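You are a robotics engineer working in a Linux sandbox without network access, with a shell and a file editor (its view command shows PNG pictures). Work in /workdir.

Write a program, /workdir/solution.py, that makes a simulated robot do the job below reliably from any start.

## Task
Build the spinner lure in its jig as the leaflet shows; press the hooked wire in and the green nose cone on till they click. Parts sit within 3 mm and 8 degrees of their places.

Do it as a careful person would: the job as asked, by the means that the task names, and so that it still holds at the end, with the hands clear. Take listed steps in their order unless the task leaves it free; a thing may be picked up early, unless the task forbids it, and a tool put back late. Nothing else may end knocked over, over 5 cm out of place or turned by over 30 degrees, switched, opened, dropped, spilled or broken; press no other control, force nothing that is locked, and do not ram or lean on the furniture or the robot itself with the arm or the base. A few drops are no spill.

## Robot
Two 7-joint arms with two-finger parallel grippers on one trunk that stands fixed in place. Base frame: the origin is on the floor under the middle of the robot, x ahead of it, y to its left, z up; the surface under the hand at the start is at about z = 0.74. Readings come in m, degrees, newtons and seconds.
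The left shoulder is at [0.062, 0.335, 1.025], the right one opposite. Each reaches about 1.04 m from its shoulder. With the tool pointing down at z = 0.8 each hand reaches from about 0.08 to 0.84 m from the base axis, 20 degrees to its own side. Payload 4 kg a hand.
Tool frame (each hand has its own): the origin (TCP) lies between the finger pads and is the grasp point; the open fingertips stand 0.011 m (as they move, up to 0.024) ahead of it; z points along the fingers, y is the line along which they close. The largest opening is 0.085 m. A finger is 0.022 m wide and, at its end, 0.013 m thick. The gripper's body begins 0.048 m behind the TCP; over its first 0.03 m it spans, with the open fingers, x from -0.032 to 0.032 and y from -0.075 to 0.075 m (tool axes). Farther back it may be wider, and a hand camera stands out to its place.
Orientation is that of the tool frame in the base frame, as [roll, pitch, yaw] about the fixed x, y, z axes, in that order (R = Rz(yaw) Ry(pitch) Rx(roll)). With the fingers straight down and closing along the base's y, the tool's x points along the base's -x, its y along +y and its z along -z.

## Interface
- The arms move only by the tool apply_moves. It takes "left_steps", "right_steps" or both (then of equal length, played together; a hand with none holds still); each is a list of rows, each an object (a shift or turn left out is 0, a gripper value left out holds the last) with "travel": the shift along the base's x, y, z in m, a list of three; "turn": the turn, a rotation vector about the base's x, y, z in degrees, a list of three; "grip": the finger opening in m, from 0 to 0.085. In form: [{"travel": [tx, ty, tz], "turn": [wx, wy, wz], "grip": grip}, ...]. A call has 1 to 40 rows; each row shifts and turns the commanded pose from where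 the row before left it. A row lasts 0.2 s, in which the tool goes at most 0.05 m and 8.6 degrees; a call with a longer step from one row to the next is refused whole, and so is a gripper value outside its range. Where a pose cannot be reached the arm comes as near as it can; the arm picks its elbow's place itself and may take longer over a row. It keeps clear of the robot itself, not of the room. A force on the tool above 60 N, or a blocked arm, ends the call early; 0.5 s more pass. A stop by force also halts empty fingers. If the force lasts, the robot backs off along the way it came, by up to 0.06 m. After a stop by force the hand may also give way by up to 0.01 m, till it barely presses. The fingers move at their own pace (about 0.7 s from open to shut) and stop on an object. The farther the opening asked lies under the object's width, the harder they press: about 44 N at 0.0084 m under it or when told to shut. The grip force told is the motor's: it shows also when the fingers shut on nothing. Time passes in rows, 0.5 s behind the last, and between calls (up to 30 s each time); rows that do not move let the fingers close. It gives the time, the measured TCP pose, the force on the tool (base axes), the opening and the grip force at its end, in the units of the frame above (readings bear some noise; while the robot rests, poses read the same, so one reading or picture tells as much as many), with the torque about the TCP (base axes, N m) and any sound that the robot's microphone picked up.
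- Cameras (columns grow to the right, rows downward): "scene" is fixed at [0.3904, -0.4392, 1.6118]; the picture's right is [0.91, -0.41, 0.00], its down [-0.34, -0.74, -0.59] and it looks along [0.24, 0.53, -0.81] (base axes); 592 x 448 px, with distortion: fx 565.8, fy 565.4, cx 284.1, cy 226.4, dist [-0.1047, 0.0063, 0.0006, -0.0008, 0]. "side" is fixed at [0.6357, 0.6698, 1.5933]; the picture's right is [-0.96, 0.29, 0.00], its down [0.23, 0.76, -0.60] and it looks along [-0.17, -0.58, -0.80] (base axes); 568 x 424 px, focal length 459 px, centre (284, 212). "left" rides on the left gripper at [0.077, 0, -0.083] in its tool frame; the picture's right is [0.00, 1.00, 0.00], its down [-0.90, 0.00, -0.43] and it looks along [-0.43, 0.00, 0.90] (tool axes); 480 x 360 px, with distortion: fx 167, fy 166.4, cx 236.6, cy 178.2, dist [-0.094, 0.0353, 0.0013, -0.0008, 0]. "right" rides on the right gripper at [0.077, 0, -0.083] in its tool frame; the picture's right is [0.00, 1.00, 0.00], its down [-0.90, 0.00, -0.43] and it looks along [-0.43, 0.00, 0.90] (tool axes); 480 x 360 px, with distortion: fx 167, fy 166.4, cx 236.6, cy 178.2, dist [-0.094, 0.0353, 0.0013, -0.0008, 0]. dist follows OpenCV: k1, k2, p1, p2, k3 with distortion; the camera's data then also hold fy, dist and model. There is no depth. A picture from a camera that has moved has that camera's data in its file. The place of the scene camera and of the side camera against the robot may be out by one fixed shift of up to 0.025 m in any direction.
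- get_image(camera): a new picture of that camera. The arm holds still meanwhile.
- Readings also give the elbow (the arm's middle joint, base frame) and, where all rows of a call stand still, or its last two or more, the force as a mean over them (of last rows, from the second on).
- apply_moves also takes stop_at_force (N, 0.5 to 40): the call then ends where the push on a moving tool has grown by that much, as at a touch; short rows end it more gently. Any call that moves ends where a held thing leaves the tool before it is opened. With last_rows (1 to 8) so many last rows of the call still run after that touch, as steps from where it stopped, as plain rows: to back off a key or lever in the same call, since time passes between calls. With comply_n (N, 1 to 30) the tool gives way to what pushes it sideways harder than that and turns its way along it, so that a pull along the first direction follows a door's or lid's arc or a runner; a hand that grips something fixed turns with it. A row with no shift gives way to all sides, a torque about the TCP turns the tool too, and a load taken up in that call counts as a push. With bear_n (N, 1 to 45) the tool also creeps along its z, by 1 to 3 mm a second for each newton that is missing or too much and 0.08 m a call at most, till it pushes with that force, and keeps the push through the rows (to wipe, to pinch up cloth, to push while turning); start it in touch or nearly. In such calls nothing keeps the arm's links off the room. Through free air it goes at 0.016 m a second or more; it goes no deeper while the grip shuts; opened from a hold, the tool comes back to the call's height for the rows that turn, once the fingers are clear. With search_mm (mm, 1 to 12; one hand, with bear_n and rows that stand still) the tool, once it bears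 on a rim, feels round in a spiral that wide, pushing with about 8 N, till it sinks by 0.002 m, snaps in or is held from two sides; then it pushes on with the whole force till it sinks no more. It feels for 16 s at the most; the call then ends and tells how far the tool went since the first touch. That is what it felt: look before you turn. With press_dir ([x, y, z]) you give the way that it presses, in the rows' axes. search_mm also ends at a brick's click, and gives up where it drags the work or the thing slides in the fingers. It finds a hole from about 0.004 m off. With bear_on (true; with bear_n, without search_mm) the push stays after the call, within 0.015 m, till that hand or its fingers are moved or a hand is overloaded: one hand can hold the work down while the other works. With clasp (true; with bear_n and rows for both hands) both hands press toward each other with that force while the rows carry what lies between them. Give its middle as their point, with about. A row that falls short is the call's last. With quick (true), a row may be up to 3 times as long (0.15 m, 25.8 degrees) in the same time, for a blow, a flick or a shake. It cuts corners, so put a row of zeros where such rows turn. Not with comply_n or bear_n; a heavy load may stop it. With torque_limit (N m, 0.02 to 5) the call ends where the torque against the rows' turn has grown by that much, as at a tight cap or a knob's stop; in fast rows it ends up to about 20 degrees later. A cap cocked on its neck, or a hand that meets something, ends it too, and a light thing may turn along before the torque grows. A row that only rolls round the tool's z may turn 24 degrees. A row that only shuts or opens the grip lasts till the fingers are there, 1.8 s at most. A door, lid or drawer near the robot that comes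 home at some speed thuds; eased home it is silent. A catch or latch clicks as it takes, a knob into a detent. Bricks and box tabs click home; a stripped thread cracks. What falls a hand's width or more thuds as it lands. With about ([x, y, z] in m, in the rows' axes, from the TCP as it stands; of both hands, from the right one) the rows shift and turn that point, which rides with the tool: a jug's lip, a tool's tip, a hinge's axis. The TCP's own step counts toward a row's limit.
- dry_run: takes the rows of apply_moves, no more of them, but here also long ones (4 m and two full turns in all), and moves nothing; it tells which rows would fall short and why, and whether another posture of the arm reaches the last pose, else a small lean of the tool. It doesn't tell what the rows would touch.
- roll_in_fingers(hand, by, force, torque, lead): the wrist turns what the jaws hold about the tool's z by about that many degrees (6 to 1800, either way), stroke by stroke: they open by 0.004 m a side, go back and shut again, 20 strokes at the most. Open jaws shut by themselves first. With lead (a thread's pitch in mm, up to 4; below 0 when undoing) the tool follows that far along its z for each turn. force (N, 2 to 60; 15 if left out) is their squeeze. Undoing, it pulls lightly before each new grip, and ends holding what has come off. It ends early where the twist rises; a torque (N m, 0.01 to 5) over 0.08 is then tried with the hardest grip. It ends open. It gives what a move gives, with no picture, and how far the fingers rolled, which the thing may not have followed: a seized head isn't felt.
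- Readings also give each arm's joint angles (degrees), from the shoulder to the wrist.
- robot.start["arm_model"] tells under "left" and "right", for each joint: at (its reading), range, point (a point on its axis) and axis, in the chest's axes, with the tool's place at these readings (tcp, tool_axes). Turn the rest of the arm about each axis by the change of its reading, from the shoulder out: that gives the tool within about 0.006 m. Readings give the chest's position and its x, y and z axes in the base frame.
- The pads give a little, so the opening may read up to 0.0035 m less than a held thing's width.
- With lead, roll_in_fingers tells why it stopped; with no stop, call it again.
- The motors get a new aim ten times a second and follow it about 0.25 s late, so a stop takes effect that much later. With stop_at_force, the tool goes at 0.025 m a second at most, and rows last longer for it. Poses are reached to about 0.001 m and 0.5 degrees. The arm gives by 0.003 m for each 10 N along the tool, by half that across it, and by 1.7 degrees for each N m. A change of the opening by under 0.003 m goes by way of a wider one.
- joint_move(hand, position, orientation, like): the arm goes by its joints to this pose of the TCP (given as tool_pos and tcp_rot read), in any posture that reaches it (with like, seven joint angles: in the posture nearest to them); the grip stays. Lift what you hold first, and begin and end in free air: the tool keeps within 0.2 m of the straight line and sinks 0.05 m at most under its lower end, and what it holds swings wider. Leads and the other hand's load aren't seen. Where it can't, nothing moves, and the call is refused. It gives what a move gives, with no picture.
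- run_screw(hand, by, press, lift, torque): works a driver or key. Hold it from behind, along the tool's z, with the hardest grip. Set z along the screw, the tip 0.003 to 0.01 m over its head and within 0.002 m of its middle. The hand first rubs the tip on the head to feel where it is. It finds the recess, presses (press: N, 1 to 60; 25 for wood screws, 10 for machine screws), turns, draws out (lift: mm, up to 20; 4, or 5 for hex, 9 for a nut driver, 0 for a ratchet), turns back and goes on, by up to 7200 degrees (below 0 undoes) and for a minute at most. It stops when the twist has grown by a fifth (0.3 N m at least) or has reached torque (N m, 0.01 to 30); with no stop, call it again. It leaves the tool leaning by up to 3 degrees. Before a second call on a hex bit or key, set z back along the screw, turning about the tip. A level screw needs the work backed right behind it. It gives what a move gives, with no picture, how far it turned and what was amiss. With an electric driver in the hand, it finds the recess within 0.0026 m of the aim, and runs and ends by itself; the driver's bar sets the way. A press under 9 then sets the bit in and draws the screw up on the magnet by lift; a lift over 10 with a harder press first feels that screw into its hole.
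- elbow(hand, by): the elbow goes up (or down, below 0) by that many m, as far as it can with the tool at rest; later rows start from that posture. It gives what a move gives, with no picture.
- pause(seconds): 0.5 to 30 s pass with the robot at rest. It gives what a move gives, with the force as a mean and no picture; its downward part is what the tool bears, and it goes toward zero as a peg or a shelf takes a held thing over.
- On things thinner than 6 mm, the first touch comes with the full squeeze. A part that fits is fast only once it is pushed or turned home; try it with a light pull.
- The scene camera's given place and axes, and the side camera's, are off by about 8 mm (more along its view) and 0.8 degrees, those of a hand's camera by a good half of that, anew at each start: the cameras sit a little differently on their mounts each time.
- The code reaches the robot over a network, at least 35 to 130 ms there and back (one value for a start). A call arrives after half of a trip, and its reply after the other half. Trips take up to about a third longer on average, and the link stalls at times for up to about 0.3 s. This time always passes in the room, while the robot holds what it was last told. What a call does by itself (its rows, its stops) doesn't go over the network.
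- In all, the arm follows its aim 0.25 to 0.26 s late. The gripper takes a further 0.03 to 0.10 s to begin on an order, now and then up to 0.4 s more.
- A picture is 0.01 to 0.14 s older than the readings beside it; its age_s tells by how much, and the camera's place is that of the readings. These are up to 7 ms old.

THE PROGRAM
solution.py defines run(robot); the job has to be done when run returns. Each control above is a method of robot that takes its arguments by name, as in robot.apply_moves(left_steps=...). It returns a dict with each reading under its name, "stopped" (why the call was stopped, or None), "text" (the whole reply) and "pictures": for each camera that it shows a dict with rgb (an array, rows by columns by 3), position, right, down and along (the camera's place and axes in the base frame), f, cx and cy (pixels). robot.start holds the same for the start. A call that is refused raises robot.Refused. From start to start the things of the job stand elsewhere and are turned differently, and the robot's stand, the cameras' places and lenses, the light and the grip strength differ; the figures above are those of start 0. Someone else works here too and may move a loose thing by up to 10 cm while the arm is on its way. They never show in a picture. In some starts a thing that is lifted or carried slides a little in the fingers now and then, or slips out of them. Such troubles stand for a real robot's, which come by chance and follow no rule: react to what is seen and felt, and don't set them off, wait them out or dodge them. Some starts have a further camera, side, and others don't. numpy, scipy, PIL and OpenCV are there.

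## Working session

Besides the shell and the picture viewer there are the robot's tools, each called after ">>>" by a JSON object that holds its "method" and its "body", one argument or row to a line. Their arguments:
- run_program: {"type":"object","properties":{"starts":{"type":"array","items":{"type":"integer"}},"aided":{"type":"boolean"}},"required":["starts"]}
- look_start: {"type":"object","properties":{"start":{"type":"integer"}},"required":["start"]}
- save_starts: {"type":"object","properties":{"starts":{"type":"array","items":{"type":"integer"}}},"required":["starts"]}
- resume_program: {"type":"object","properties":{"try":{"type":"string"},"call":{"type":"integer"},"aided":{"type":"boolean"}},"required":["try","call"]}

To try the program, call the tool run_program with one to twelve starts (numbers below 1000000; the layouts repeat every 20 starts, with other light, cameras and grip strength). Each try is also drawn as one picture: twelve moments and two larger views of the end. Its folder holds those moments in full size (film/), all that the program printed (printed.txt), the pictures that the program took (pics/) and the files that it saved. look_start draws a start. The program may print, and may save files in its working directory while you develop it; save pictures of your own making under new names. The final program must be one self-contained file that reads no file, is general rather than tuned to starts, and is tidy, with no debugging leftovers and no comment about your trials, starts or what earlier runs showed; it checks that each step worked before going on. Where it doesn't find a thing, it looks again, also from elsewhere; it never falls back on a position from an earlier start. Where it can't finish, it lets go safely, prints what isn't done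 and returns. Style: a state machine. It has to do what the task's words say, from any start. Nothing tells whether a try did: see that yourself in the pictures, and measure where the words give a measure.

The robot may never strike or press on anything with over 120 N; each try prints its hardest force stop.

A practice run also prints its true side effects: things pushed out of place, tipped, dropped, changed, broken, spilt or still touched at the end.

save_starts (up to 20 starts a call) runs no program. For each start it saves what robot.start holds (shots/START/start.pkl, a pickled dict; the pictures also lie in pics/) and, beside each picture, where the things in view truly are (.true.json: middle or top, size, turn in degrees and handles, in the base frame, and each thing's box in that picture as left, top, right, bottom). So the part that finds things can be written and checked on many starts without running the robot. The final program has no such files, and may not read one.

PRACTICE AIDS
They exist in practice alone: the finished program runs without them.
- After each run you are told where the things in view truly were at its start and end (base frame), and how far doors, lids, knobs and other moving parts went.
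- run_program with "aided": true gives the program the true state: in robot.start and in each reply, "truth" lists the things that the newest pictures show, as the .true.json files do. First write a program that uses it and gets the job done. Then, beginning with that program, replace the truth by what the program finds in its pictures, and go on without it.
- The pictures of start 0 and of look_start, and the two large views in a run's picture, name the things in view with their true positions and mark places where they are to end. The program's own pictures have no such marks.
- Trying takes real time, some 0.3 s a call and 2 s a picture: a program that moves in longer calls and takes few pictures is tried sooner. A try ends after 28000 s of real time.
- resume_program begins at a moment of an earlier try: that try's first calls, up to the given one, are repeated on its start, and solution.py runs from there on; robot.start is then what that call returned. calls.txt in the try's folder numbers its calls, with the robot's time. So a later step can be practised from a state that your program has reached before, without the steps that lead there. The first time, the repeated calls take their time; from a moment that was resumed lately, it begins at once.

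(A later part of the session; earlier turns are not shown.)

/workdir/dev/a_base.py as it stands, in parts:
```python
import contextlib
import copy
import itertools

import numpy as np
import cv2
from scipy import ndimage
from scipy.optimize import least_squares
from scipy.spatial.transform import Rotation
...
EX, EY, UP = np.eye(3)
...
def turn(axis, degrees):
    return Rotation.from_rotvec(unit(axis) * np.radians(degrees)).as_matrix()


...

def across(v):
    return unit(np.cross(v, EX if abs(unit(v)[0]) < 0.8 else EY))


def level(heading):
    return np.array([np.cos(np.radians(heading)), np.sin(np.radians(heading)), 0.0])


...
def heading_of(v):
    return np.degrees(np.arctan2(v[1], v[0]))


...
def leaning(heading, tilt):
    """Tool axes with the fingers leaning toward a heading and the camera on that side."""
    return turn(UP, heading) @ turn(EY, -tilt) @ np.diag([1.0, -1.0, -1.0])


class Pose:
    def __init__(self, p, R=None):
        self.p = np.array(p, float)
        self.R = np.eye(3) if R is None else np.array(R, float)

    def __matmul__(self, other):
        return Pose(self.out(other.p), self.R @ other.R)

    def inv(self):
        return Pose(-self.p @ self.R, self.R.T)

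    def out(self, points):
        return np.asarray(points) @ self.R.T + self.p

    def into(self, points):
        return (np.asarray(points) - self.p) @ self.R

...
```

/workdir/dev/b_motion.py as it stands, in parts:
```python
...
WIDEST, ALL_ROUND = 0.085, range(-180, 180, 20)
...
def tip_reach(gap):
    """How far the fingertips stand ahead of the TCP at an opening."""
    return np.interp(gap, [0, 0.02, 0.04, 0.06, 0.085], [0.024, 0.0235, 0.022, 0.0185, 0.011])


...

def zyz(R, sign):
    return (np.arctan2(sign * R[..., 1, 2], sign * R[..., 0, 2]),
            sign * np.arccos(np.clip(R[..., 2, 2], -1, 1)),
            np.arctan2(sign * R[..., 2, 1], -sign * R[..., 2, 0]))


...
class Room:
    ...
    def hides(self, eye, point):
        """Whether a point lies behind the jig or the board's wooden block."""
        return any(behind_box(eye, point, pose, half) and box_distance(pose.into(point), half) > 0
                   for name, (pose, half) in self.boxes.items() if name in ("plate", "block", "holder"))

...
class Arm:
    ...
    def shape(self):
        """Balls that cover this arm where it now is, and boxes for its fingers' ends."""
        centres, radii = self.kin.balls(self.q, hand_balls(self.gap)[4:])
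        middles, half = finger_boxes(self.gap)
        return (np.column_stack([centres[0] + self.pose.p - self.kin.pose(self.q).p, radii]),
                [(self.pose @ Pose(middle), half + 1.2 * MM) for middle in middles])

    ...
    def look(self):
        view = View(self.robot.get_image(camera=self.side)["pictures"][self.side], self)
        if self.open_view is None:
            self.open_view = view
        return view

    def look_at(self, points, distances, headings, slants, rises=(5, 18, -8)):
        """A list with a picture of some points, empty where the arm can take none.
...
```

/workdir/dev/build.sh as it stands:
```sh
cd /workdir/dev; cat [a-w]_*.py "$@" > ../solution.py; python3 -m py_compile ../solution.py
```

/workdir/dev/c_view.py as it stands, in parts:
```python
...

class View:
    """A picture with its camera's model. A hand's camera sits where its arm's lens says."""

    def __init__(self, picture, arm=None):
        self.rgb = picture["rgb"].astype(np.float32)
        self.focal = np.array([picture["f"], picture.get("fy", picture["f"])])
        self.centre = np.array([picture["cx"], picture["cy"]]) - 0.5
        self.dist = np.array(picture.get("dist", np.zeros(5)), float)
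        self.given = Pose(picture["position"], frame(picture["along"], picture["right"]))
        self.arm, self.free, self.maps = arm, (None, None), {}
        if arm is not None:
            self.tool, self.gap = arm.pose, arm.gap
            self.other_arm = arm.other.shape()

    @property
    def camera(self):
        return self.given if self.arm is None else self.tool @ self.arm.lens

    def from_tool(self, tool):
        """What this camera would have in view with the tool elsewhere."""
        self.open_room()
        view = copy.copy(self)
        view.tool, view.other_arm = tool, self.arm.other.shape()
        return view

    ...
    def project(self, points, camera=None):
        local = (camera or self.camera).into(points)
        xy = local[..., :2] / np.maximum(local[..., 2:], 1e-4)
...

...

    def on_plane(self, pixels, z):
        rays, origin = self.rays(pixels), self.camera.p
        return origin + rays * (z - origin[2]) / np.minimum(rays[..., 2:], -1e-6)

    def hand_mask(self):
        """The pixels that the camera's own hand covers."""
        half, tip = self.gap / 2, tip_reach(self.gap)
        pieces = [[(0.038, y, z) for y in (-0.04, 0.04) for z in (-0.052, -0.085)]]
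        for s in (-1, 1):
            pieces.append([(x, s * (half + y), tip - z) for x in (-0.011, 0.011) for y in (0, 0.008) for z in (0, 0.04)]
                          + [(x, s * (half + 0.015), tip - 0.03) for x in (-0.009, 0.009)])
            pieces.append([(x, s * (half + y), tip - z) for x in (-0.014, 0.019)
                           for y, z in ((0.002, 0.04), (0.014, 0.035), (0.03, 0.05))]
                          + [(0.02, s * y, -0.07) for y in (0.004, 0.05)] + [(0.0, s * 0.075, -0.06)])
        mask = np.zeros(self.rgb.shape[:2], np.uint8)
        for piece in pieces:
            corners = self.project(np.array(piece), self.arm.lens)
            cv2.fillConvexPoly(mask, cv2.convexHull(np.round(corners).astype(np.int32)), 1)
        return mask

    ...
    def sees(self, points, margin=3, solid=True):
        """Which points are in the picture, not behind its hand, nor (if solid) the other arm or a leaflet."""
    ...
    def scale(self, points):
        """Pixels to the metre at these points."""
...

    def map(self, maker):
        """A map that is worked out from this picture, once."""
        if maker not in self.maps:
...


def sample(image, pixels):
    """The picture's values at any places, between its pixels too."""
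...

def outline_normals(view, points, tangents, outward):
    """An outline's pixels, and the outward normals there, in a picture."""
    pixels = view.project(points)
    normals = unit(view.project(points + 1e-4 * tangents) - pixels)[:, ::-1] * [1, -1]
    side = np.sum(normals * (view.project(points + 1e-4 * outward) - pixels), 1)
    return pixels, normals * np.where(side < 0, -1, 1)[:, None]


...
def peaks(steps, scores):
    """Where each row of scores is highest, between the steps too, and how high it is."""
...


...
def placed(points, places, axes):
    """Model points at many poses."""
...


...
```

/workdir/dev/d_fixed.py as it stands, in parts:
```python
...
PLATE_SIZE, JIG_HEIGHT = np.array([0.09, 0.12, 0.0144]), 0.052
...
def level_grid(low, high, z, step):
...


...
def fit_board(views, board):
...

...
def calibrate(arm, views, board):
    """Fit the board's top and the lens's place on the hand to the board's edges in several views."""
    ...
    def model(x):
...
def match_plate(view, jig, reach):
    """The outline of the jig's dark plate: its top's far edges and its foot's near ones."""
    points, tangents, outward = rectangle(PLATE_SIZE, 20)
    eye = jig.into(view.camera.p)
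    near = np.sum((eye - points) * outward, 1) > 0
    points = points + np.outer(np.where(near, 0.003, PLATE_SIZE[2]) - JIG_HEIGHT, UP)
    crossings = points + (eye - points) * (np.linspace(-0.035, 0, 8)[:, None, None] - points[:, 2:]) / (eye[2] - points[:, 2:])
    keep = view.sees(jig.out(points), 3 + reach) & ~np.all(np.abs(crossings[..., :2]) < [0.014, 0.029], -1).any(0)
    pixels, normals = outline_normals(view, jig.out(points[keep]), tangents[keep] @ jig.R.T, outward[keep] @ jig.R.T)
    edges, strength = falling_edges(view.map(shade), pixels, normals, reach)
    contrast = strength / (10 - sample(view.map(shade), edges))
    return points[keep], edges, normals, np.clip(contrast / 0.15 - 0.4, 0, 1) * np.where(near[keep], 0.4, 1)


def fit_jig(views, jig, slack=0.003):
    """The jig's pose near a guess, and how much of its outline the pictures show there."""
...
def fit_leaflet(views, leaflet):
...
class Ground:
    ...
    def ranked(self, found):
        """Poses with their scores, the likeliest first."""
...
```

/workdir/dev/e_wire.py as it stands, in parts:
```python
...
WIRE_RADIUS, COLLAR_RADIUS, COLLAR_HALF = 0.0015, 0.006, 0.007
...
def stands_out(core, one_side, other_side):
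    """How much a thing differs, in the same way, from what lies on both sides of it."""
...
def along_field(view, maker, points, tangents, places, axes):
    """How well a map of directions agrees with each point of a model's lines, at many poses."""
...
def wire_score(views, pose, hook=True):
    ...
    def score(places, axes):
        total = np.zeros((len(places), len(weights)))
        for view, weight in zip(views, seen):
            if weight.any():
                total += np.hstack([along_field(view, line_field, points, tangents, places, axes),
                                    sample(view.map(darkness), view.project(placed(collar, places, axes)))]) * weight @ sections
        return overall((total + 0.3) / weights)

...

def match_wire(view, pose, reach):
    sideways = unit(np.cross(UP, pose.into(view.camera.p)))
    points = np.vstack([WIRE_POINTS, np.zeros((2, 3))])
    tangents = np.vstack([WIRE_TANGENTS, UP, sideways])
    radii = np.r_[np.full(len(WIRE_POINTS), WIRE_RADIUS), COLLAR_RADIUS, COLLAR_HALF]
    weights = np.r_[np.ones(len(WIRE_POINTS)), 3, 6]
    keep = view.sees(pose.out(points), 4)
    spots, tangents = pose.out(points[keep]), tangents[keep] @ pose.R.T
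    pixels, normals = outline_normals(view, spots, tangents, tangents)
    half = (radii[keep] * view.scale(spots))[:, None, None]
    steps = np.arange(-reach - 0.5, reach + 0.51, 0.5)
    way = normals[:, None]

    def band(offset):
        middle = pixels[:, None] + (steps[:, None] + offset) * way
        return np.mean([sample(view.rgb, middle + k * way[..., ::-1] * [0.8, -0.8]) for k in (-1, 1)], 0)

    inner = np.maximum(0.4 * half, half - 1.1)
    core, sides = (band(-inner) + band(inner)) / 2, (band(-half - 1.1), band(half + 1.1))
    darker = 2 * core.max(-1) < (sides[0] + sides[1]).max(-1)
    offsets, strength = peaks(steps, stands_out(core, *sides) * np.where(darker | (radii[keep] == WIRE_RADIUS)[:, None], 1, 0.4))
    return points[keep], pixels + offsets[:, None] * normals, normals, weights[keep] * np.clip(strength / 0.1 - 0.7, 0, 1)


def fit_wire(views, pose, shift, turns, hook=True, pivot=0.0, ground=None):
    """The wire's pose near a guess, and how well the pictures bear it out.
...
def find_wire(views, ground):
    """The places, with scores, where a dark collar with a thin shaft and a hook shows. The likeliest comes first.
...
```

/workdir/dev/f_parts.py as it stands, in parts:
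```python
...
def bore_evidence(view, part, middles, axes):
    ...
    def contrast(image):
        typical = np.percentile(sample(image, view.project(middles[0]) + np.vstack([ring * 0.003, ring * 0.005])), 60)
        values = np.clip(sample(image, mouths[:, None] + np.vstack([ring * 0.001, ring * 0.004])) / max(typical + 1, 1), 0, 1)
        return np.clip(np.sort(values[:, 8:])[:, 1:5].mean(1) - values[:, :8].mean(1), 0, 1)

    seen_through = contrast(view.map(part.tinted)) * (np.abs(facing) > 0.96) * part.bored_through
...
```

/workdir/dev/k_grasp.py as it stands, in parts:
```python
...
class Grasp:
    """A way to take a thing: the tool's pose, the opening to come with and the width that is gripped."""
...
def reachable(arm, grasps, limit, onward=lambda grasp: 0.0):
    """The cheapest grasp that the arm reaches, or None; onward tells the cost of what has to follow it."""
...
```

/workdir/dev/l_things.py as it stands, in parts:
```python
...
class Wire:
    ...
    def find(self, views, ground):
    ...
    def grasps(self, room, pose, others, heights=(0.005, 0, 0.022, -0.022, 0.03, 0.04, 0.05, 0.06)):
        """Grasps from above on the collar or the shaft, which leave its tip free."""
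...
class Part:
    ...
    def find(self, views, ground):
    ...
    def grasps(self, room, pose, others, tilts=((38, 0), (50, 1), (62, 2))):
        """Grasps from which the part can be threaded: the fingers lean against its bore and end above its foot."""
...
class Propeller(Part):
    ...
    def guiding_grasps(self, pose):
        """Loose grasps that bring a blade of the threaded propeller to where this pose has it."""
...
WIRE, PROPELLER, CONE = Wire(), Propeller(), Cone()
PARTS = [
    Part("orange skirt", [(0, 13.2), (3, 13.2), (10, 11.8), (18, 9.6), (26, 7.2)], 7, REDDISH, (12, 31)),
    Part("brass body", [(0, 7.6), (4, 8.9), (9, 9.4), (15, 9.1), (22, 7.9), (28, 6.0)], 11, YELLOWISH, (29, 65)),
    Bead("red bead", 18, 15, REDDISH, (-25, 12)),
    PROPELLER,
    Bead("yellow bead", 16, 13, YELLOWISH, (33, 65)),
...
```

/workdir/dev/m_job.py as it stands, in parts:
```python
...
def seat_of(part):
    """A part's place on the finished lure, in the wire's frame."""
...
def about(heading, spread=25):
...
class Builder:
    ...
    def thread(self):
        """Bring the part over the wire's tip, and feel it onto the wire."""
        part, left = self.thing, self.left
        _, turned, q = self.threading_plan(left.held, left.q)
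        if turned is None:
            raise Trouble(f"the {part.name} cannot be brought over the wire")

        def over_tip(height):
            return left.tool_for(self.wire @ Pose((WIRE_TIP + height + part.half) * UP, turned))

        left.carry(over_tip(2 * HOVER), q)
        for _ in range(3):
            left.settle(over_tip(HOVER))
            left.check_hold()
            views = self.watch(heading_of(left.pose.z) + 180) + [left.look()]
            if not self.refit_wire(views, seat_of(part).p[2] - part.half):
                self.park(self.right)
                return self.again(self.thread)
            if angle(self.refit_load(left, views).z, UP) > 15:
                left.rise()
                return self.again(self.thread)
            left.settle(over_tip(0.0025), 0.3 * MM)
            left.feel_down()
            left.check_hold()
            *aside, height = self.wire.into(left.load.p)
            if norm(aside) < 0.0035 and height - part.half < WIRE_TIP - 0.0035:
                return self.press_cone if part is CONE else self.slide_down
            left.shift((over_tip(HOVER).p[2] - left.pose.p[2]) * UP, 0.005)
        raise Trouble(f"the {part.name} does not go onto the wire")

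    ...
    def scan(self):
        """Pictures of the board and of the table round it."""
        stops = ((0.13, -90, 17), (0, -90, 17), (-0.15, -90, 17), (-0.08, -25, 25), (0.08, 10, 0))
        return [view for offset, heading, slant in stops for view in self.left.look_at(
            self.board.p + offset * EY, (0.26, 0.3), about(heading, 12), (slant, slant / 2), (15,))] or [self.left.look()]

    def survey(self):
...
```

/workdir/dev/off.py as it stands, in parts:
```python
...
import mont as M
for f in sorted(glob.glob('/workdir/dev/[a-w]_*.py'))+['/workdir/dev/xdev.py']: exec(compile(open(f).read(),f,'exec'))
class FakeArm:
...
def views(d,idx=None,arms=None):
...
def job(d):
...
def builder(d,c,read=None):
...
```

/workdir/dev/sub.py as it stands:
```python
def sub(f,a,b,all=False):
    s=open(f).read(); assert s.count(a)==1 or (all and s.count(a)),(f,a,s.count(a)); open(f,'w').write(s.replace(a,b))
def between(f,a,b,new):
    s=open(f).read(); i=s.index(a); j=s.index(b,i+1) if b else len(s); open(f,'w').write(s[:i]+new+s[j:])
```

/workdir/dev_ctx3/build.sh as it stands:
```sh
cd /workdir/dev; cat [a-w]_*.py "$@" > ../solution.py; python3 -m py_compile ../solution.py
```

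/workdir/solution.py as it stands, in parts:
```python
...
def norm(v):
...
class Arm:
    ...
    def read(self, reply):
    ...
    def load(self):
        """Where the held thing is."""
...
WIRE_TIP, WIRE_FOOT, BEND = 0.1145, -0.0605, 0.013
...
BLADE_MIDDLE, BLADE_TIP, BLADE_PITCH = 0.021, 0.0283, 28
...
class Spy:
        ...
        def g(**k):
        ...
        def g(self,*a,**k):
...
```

```bash
cd /workdir/dev; cat > /tmp/e.py <<'E'
exec(open('/workdir/dev/sub.py').read())
sub('m_job.py','''            if norm(aside) < 0.0035 and height - part.half < WIRE_TIP - 0.0035:''','''            if self.clicked or (norm(aside) < 0.0035 and height - part.half < WIRE_TIP - 0.0035):''')
E
python3 /tmp/e.py; sh build.sh; cd ..; python3 - <<'E'
import ast,re
src=open('solution.py').read(); t=ast.parse(src)
names=set()
for n in ast.walk(t):
    if isinstance(n,(ast.FunctionDef,ast.ClassDef)): names.add(n.name)
    if isinstance(n,ast.Name) and isinstance(n.ctx,ast.Store): names.add(n.id)
    if isinstance(n,ast.Attribute) and isinstance(n.ctx,ast.Store): names.add(n.attr)
    if isinstance(n,ast.arg): names.add(n.arg)
loads=set()
for n in ast.walk(t):
    if isinstance(n,ast.Name) and isinstance(n.ctx,ast.Load): loads.add(n.id)
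    if isinstance(n,ast.Attribute) and isinstance(n.ctx,ast.Load): loads.add(n.attr)
print(sorted(names-loads))
for f in ast.walk(t):
    if isinstance(f,ast.FunctionDef):
        L={n.id for n in ast.walk(f) if isinstance(n,ast.Name) and isinstance(n.ctx,ast.Load)}
        S={n.id for n in ast.walk(f) if isinstance(n,ast.Name) and isinstance(n.ctx,ast.Store)}|{a.arg for a in f.args.args}
        if S-L-{'_','self'}: print(f.name,S-L-{'_','self'})
print(len(src.split('\n')),[sum(len(l)>k for l in src.split('\n')) for k in (100,110,120,130)])
import pickle; s=pickle.load(open('runs/034_start177/start.pkl','rb')); print(list(s))
E
python3 -m pyflakes solution.py 2>&1 | head; python3 -m black --version 2>&1 | head -1; grep -n "^.\{121,\}" solution.py | cut -c1-175
```

```text
['_', '__matmul__', 'on_plane']
inspect {'ground'}
gripped {'gap'}
gripped {'gap'}
fit_held {'tool'}
holds {'pose'}
2575 [228, 119, 26, 1]
['stopped', 'text', 'time', 'left_tool_pos', 'left_tcp_rot', 'left_wrist_force', 'left_wrist_torque', 'left_finger_gap', 'left_grasp_force', 'left_joint angles', 'left_elbow', 'right_tool_pos', 'right_tcp_rot', 'right_wrist_force', 'right_wrist_torque', 'right_finger_gap', 'right_grasp_force', 'right_joint angles', 'right_elbow', 'chest position', 'chest axes', 'pictures', 'arm_model']
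python3.13: No module named pyflakes
python3.13: No module named black
367:        to_post = np.min([norm(centres[..., :2] - foot) - radius + (centres[..., 2] > top) for foot, top, radius in posts], 0)
390:        q = np.vstack([self.q, goal] + [np.linspace(a, b, 3 + int(np.abs(b - a).max() / 2)) for a, b in zip(way, way[1:])])
595:                cost = np.dot(ranks, [1, 0.5 * (headings is not ALL_ROUND), 0.8, 0.2]) + 4 * self.room.hides(eye, points[0])
874:    pixels, normals = outline_normals(view, board.out(points[keep]), tangents[keep] @ board.R.T, outward[keep] @ board.R.T)
896:    seen = np.array([view.sees(inside, 4) & view.sees(outside, 4) & (view.scale(inside) > least_scale) for view in views])
912:        return np.concatenate([(np.sum((view.project(top.out(points), view.tool @ lens) - edges) * normals, 1) + x[9])[good > 0]
934:    crossings = points + (eye - points) * (np.linspace(-0.035, 0, 8)[:, None, None] - points[:, 2:]) / (eye[2] - points[:, 2:])
979:    pixels, normals = outline_normals(view, leaflet.out(points[keep]), tangents[keep] @ leaflet.R.T, outward[keep] @ leaflet.R.T)
1161:                                    sample(view.map(darkness), view.project(placed(collar, places, axes)))]) * weight @ sections
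1187:    offsets, strength = peaks(steps, stands_out(core, *sides) * np.where(darker | (radii[keep] == WIRE_RADIUS)[:, None], 1, 0.4))
1188:    return points[keep], pixels + offsets[:, None] * normals, normals, weights[keep] * np.clip(strength / 0.1 - 0.7, 0, 1)
1244:    plate = ground.jig.out(level_grid(-PLATE_SIZE / 2, PLATE_SIZE / 2 + 0.005, PLATE_SIZE[2] + COLLAR_RADIUS - JIG_HEIGHT, 0.005))
1245:    over = sorted((view for view in views if view.sees(plate).all()), key=lambda view: norm(view.camera.p - ground.jig.p))
1330:        values = np.clip(sample(image, mouths[:, None] + np.vstack([ring * 0.001, ring * 0.004])) / max(typical + 1, 1), 0, 1)
1358:            x = np.linalg.solve(weighted.transpose(0, 2, 1) @ J + prior, (wanted[:, None] @ weighted)[:, 0, :, None])[..., 0]
1387:    return ground.ranked([(pose, share) for pose, share in found if share and 0.003 < pose.p[2] - ground.table_z < 0.035])
1404:        return sum(view.scale(pose.p) ** 3 * sample(view.map(pale_on_green), view.project(spots)).sum(1) for view in above)
1527:    flanks = [(x, y, z) for x in (-0.011, 0, 0.011) for y, z in ((0.013, 0.004), (0.013, 0.02), (0, 0.02), (0.016, 0.035))]
1643:        pose, score = max(first, fit_wire(views, first[0], 0.003, (2, 2, 8), ground=ground), key=lambda result: result[1])
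1865:            chord, axes = pose.R @ turn(EX, side * BLADE_PITCH) @ EY, leaning(heading_of(pose.x) + way, 0) @ turn(EX, lean)
1866:            point, flat = pose.out([side * (BLADE_MIDDLE + out), 0, 0]) + 0.002 * chord[2] * chord, abs(chord @ axes[:, 1])
1875:        return [Grasp(Pose(pose.p - 0.026 * level(inward) - 0.007 * UP - tip_reach(0.015) * axes[:, 2], axes), 0.052, 0.015, cost)
1876:                for inward in heading_of(pose.x) + np.array([0, 180]) for way, tilt, cost in ((0, 15, 0), (180, -15, 0), (0, 28, 1))
1975:            self.views[self.right] += self.right.look_at(middle + offset * EY, (0.23, 0.27), about(heading, 15), slants, (10,))
2226:        grasp = reachable(left, PROPELLER.guiding_grasps(Pose((self.wire @ seat_of(PROPELLER)).p, turn(UP, heading))), 12)
2370:            self.board.p + offset * EY, (0.26, 0.3), about(heading, 12), (slant, slant / 2), (15,))] or [self.left.look()]
```

```bash
cd /workdir/dev; cp -r /workdir/dev /workdir/dev_ctx9a; cat > /tmp/e.py <<'E'
exec(open('/workdir/dev/sub.py').read())
sub('a_base.py','import contextlib\n','''"""Builds the spinner lure in its jig: hooked wire, skirt, body, red bead, propeller, yellow bead, nose cone.

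Everything is found with the two hand cameras. The left hand picks each thing up. It hands the wire to the
right hand, which presses it into the jig, and it threads the parts on while the right camera watches.
Builder, at the end of the file, is the state machine; what comes before it is geometry, motion planning,
the fitting of shapes to pictures, and grasps. Lengths are in metres and angles in degrees.
"""
import contextlib
''')
sub('a_base.py','import numpy as np\nimport cv2\n','import cv2\nimport numpy as np\n')
sub('a_base.py','class Pose:\n','class Pose:\n    """A place p and axes R. out() takes points out of its frame, and into() into it."""\n\n')
sub('a_base.py','def level(heading):\n','def level(heading):\n    """The level direction at a heading, counted from x toward y."""\n')
sub('a_base.py','def across(v):\n','def across(v):\n    """Some direction at right angles to v."""\n')
f='b_motion.py'
sub(f,'''        to_post = np.min([norm(centres[..., :2] - foot) - radius + (centres[..., 2] > top) for foot, top, radius in posts], 0)
''','''        to_post = np.min([norm(centres[..., :2] - foot) - radius + (centres[..., 2] > top)
                          for foot, top, radius in posts], 0)
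''')
sub(f,'''        q = np.vstack([self.q, goal] + [np.linspace(a, b, 3 + int(np.abs(b - a).max() / 2)) for a, b in zip(way, way[1:])])
''','''        legs = [np.linspace(a, b, 3 + int(np.abs(b - a).max() / 2)) for a, b in zip(way, way[1:])]
        q = np.vstack([self.q, goal, *legs])
''')
sub(f,'''                cost = np.dot(ranks, [1, 0.5 * (headings is not ALL_ROUND), 0.8, 0.2]) + 4 * self.room.hides(eye, points[0])
                options.append((cost, tool))
''','''                cost = np.dot(ranks, [1, 0.5 * (headings is not ALL_ROUND), 0.8, 0.2])
                options.append((cost + 4 * self.room.hides(eye, points[0]), tool))
''')
sub(f,'def zyz(R, sign):\n','def zyz(R, sign):\n    """The angles (radians) about z, y and z that make up rotations, the middle one with this sign."""\n')
f='c_view.py'
between(f,'class View:','    def from_tool','''class View:
    """A hand camera's picture with the camera's model. The camera sits where its arm's lens says."""

    def __init__(self, picture, arm):
        self.rgb = picture["rgb"].astype(np.float32)
        self.focal = np.array([picture["f"], picture.get("fy", picture["f"])])
        self.centre = np.array([picture["cx"], picture["cy"]]) - 0.5
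        self.dist = np.array(picture.get("dist", np.zeros(5)), float)
        self.arm, self.tool, self.gap, self.other_arm = arm, arm.pose, arm.gap, arm.other.shape()
        self.free, self.maps = (None, None), {}

    @property
    def camera(self):
        return self.tool @ self.arm.lens

''')
between(f,'    def on_plane','    def hand_mask','')
sub(f,'def outline_normals(view, points, tangents, outward):\n    """An outline\'s pixels, and the outward normals there, in a picture."""\n    pixels = view.project(points)\n',
 'def outline_normals(view, pose, points, tangents, outward):\n    """The pixels of a model\'s outline at a pose, and the outward normals there, in a picture."""\n    points, tangents, outward = pose.out(points), tangents @ pose.R.T, outward @ pose.R.T\n    pixels = view.project(points)\n')
f='d_fixed.py'
sub(f,'outline_normals(view, board.out(points[keep]), tangents[keep] @ board.R.T, outward[keep] @ board.R.T)','outline_normals(view, board, points[keep], tangents[keep], outward[keep])')
sub(f,'outline_normals(view, jig.out(points[keep]), tangents[keep] @ jig.R.T, outward[keep] @ jig.R.T)','outline_normals(view, jig, points[keep], tangents[keep], outward[keep])')
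sub(f,'outline_normals(view, leaflet.out(points[keep]), tangents[keep] @ leaflet.R.T, outward[keep] @ leaflet.R.T)','outline_normals(view, leaflet, points[keep], tangents[keep], outward[keep])')
sub(f,'''    seen = np.array([view.sees(inside, 4) & view.sees(outside, 4) & (view.scale(inside) > least_scale) for view in views])
''','''    seen = np.array([view.sees(inside, 4) & view.sees(outside, 4) & (view.scale(inside) > least_scale)
                     for view in views])
''')
sub(f,'''        return np.concatenate([(np.sum((view.project(top.out(points), view.tool @ lens) - edges) * normals, 1) + x[9])[good > 0]
                               for view, (points, edges, normals, good) in zip(views, found)] + [0.3 * x[3:] / prior])
''','''        errors = [np.sum((view.project(top.out(points), view.tool @ lens) - edges) * normals, 1)[good > 0] + x[9]
                  for view, (points, edges, normals, good) in zip(views, found)]
        return np.concatenate([*errors, 0.3 * x[3:] / prior])
''')
sub(f,'''    crossings = points + (eye - points) * (np.linspace(-0.035, 0, 8)[:, None, None] - points[:, 2:]) / (eye[2] - points[:, 2:])
''','''    block_levels = np.linspace(-0.035, 0, 8)[:, None, None]
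    crossings = points + (eye - points) * (block_levels - points[:, 2:]) / (eye[2] - points[:, 2:])
''')
f='e_wire.py'
sub(f,'''                total += np.hstack([along_field(view, line_field, points, tangents, places, axes),
                                    sample(view.map(darkness), view.project(placed(collar, places, axes)))]) * weight @ sections
''','''                lines = along_field(view, line_field, points, tangents, places, axes)
                dark = sample(view.map(darkness), view.project(placed(collar, places, axes)))
                total += np.hstack([lines, dark]) * weight @ sections
''')
sub(f,'''    spots, tangents = pose.out(points[keep]), tangents[keep] @ pose.R.T
    pixels, normals = outline_normals(view, spots, tangents, tangents)
    half = (radii[keep] * view.scale(spots))[:, None, None]
''','''    points, tangents, radii, weights = points[keep], tangents[keep], radii[keep], weights[keep]
    pixels, normals = outline_normals(view, pose, points, tangents, tangents)
    half = (radii * view.scale(pose.out(points)))[:, None, None]
''')
sub(f,'''    offsets, strength = peaks(steps, stands_out(core, *sides) * np.where(darker | (radii[keep] == WIRE_RADIUS)[:, None], 1, 0.4))
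    return points[keep], pixels + offsets[:, None] * normals, normals, weights[keep] * np.clip(strength / 0.1 - 0.7, 0, 1)
''','''    likely = np.where(darker | (radii == WIRE_RADIUS)[:, None], 1, 0.4)
    offsets, strength = peaks(steps, stands_out(core, *sides) * likely)
    return points, pixels + offsets[:, None] * normals, normals, weights * np.clip(strength / 0.1 - 0.7, 0, 1)
''')
sub(f,'def match_wire(view, pose, reach):\n','def match_wire(view, pose, reach):\n    """The middle line of the wire, and the middle of its dark collar."""\n')
sub(f,'''    plate = ground.jig.out(level_grid(-PLATE_SIZE / 2, PLATE_SIZE / 2 + 0.005, PLATE_SIZE[2] + COLLAR_RADIUS - JIG_HEIGHT, 0.005))
    over = sorted((view for view in views if view.sees(plate).all()), key=lambda view: norm(view.camera.p - ground.jig.p))
''','''    jig, height = ground.jig, PLATE_SIZE[2] + COLLAR_RADIUS - JIG_HEIGHT
    plate = jig.out(level_grid(-PLATE_SIZE / 2, PLATE_SIZE / 2 + 0.005, height, 0.005))
    over = sorted((view for view in views if view.sees(plate).all()), key=lambda view: norm(view.camera.p - jig.p))
''')
f='f_parts.py'
sub(f,'''        typical = np.percentile(sample(image, view.project(middles[0]) + np.vstack([ring * 0.003, ring * 0.005])), 60)
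        values = np.clip(sample(image, mouths[:, None] + np.vstack([ring * 0.001, ring * 0.004])) / max(typical + 1, 1), 0, 1)
''','''        typical = np.percentile(sample(image, view.project(middles[0]) + np.vstack([ring * 0.003, ring * 0.005])), 60)
        values = sample(image, mouths[:, None] + np.vstack([ring * 0.001, ring * 0.004]))
        values = np.clip(values / max(typical + 1, 1), 0, 1)
''')
sub(f,'''            x = np.linalg.solve(weighted.transpose(0, 2, 1) @ J + prior, (wanted[:, None] @ weighted)[:, 0, :, None])[..., 0]
''','''            pull = (wanted[:, None] @ weighted).transpose(0, 2, 1)
            x = np.linalg.solve(weighted.transpose(0, 2, 1) @ J + prior, pull)[..., 0]
''')
sub(f,'''    return ground.ranked([(pose, share) for pose, share in found if share and 0.003 < pose.p[2] - ground.table_z < 0.035])
''','''    return ground.ranked([(pose, share) for pose, share in found
                          if share and 0.003 < pose.p[2] - ground.table_z < 0.035])
''')
sub(f,'''        return sum(view.scale(pose.p) ** 3 * sample(view.map(pale_on_green), view.project(spots)).sum(1) for view in above)
''','''        return sum(view.scale(pose.p) ** 3 * sample(view.map(pale_on_green), view.project(spots)).sum(1)
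                   for view in above)
''')
f='k_grasp.py'
sub(f,'''    flanks = [(x, y, z) for x in (-0.011, 0, 0.011) for y, z in ((0.013, 0.004), (0.013, 0.02), (0, 0.02), (0.016, 0.035))]
''','''    flanks = [(x, y, z) for x in (-0.011, 0, 0.011)
              for y, z in ((0.013, 0.004), (0.013, 0.02), (0, 0.02), (0.016, 0.035))]
''')
f='l_things.py'
sub(f,'''        pose, score = max(first, fit_wire(views, first[0], 0.003, (2, 2, 8), ground=ground), key=lambda result: result[1])
''','''        second = fit_wire(views, first[0], 0.003, (2, 2, 8), ground=ground)
        pose, score = max(first, second, key=lambda result: result[1])
''')
sub(f,'''            chord, axes = pose.R @ turn(EX, side * BLADE_PITCH) @ EY, leaning(heading_of(pose.x) + way, 0) @ turn(EX, lean)
            point, flat = pose.out([side * (BLADE_MIDDLE + out), 0, 0]) + 0.002 * chord[2] * chord, abs(chord @ axes[:, 1])
''','''            chord = pose.R @ turn(EX, side * BLADE_PITCH) @ EY
            axes = leaning(heading_of(pose.x) + way, 0) @ turn(EX, lean)
            point = pose.out([side * (BLADE_MIDDLE + out), 0, 0]) + 0.002 * chord[2] * chord
            flat = abs(chord @ axes[:, 1])
''')
between(f,'''        return [Grasp(Pose(pose.p - 0.026 * level(inward)''','\n\nREDDISH','''        grasps, gap = [], 0.015
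        for inward in heading_of(pose.x) + np.array([0, 180]):
            tips = pose.p - 0.026 * level(inward) - 0.007 * UP
            for way, tilt, cost in ((0, 15, 0), (180, -15, 0), (0, 28, 1)):
                axes = leaning(inward + way, tilt)
                grasps.append(Grasp(Pose(tips - tip_reach(gap) * axes[:, 2], axes), 0.052, gap, cost))
        return grasps
''')
f='m_job.py'
sub(f,'''            self.views[self.right] += self.right.look_at(middle + offset * EY, (0.23, 0.27), about(heading, 15), slants, (10,))
''','''            self.views[self.right] += self.right.look_at(
                middle + offset * EY, (0.23, 0.27), about(heading, 15), slants, (10,))
''')
sub(f,'''        grasp = reachable(left, PROPELLER.guiding_grasps(Pose((self.wire @ seat_of(PROPELLER)).p, turn(UP, heading))), 12)
''','''        wanted = Pose((self.wire @ seat_of(PROPELLER)).p, turn(UP, heading))
        grasp = reachable(left, PROPELLER.guiding_grasps(wanted), 12)
''')
sub(f,'''        return [view for offset, heading, slant in stops for view in self.left.look_at(
            self.board.p + offset * EY, (0.26, 0.3), about(heading, 12), (slant, slant / 2), (15,))] or [self.left.look()]
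''','''        views = [view for offset, heading, slant in stops for view in self.left.look_at(
            self.board.p + offset * EY, (0.26, 0.3), about(heading, 12), (slant, slant / 2), (15,))]
        return views or [self.left.look()]
''')
E
python3 /tmp/e.py; sh build.sh; grep -n "^.\{121,\}" ../solution.py | cut -c1-175; cat > /tmp/a.py <<'E'
import sys
src=open('/workdir/dev/off.py').read()
if sys.argv[1]=='old': src=src.replace("glob.glob('/workdir/dev/[a-w]_*.py')","glob.glob('/workdir/dev_ctx9a/[a-w]_*.py')")
exec(src)
V=job('034_start158'); b,T=builder('034_start158',148)
W=V[:14]
print(calibrate(W[-1].arm,[v for v in W if v.cam==W[-1].cam],b.board)[1], fit_jig(W,b.jig)[0].p, fit_leaflet(W,b.leaflets[0]).p, fit_board(W,b.board).p)
print([(p.p,s) for p,s in find_wire(W[-5:],b.ground)][:2]); print(PARTS[0].find(W[-5:],b.ground).p, [g.pose.p for g in PROPELLER.guiding_grasps(b.wire)][:2])
E
python3 /tmp/a.py old; python3 /tmp/a.py new
```

```text
0.09539433718885659 [ 0.5103 -0.315   0.792 ] [ 0.6941 -0.2487  0.74  ] [0.4589 0.0381 0.749 ]
[(array([0.6489, 0.1298, 0.7464]), np.float64(0.6497998332509483)), (array([0.3271, 0.0395, 0.7466]), np.float64(0.13832036725216895))]
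[ 0.4484 -0.0811  0.7618] [array([ 0.5111, -0.2696,  0.8318]), array([ 0.5111, -0.2696,  0.8318])]
0.09539433718885659 [ 0.5103 -0.315   0.792 ] [ 0.6941 -0.2487  0.74  ] [0.4589 0.0381 0.749 ]
[(array([0.6489, 0.1298, 0.7464]), np.float64(0.6497998332509483)), (array([0.3271, 0.0395, 0.7466]), np.float64(0.13832036725216895))]
[ 0.4484 -0.0811  0.7618] [array([ 0.5111, -0.2696,  0.8318]), array([ 0.5111, -0.2696,  0.8318])]
```

```bash
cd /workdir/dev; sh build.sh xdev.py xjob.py
```

```text
(no output)
```

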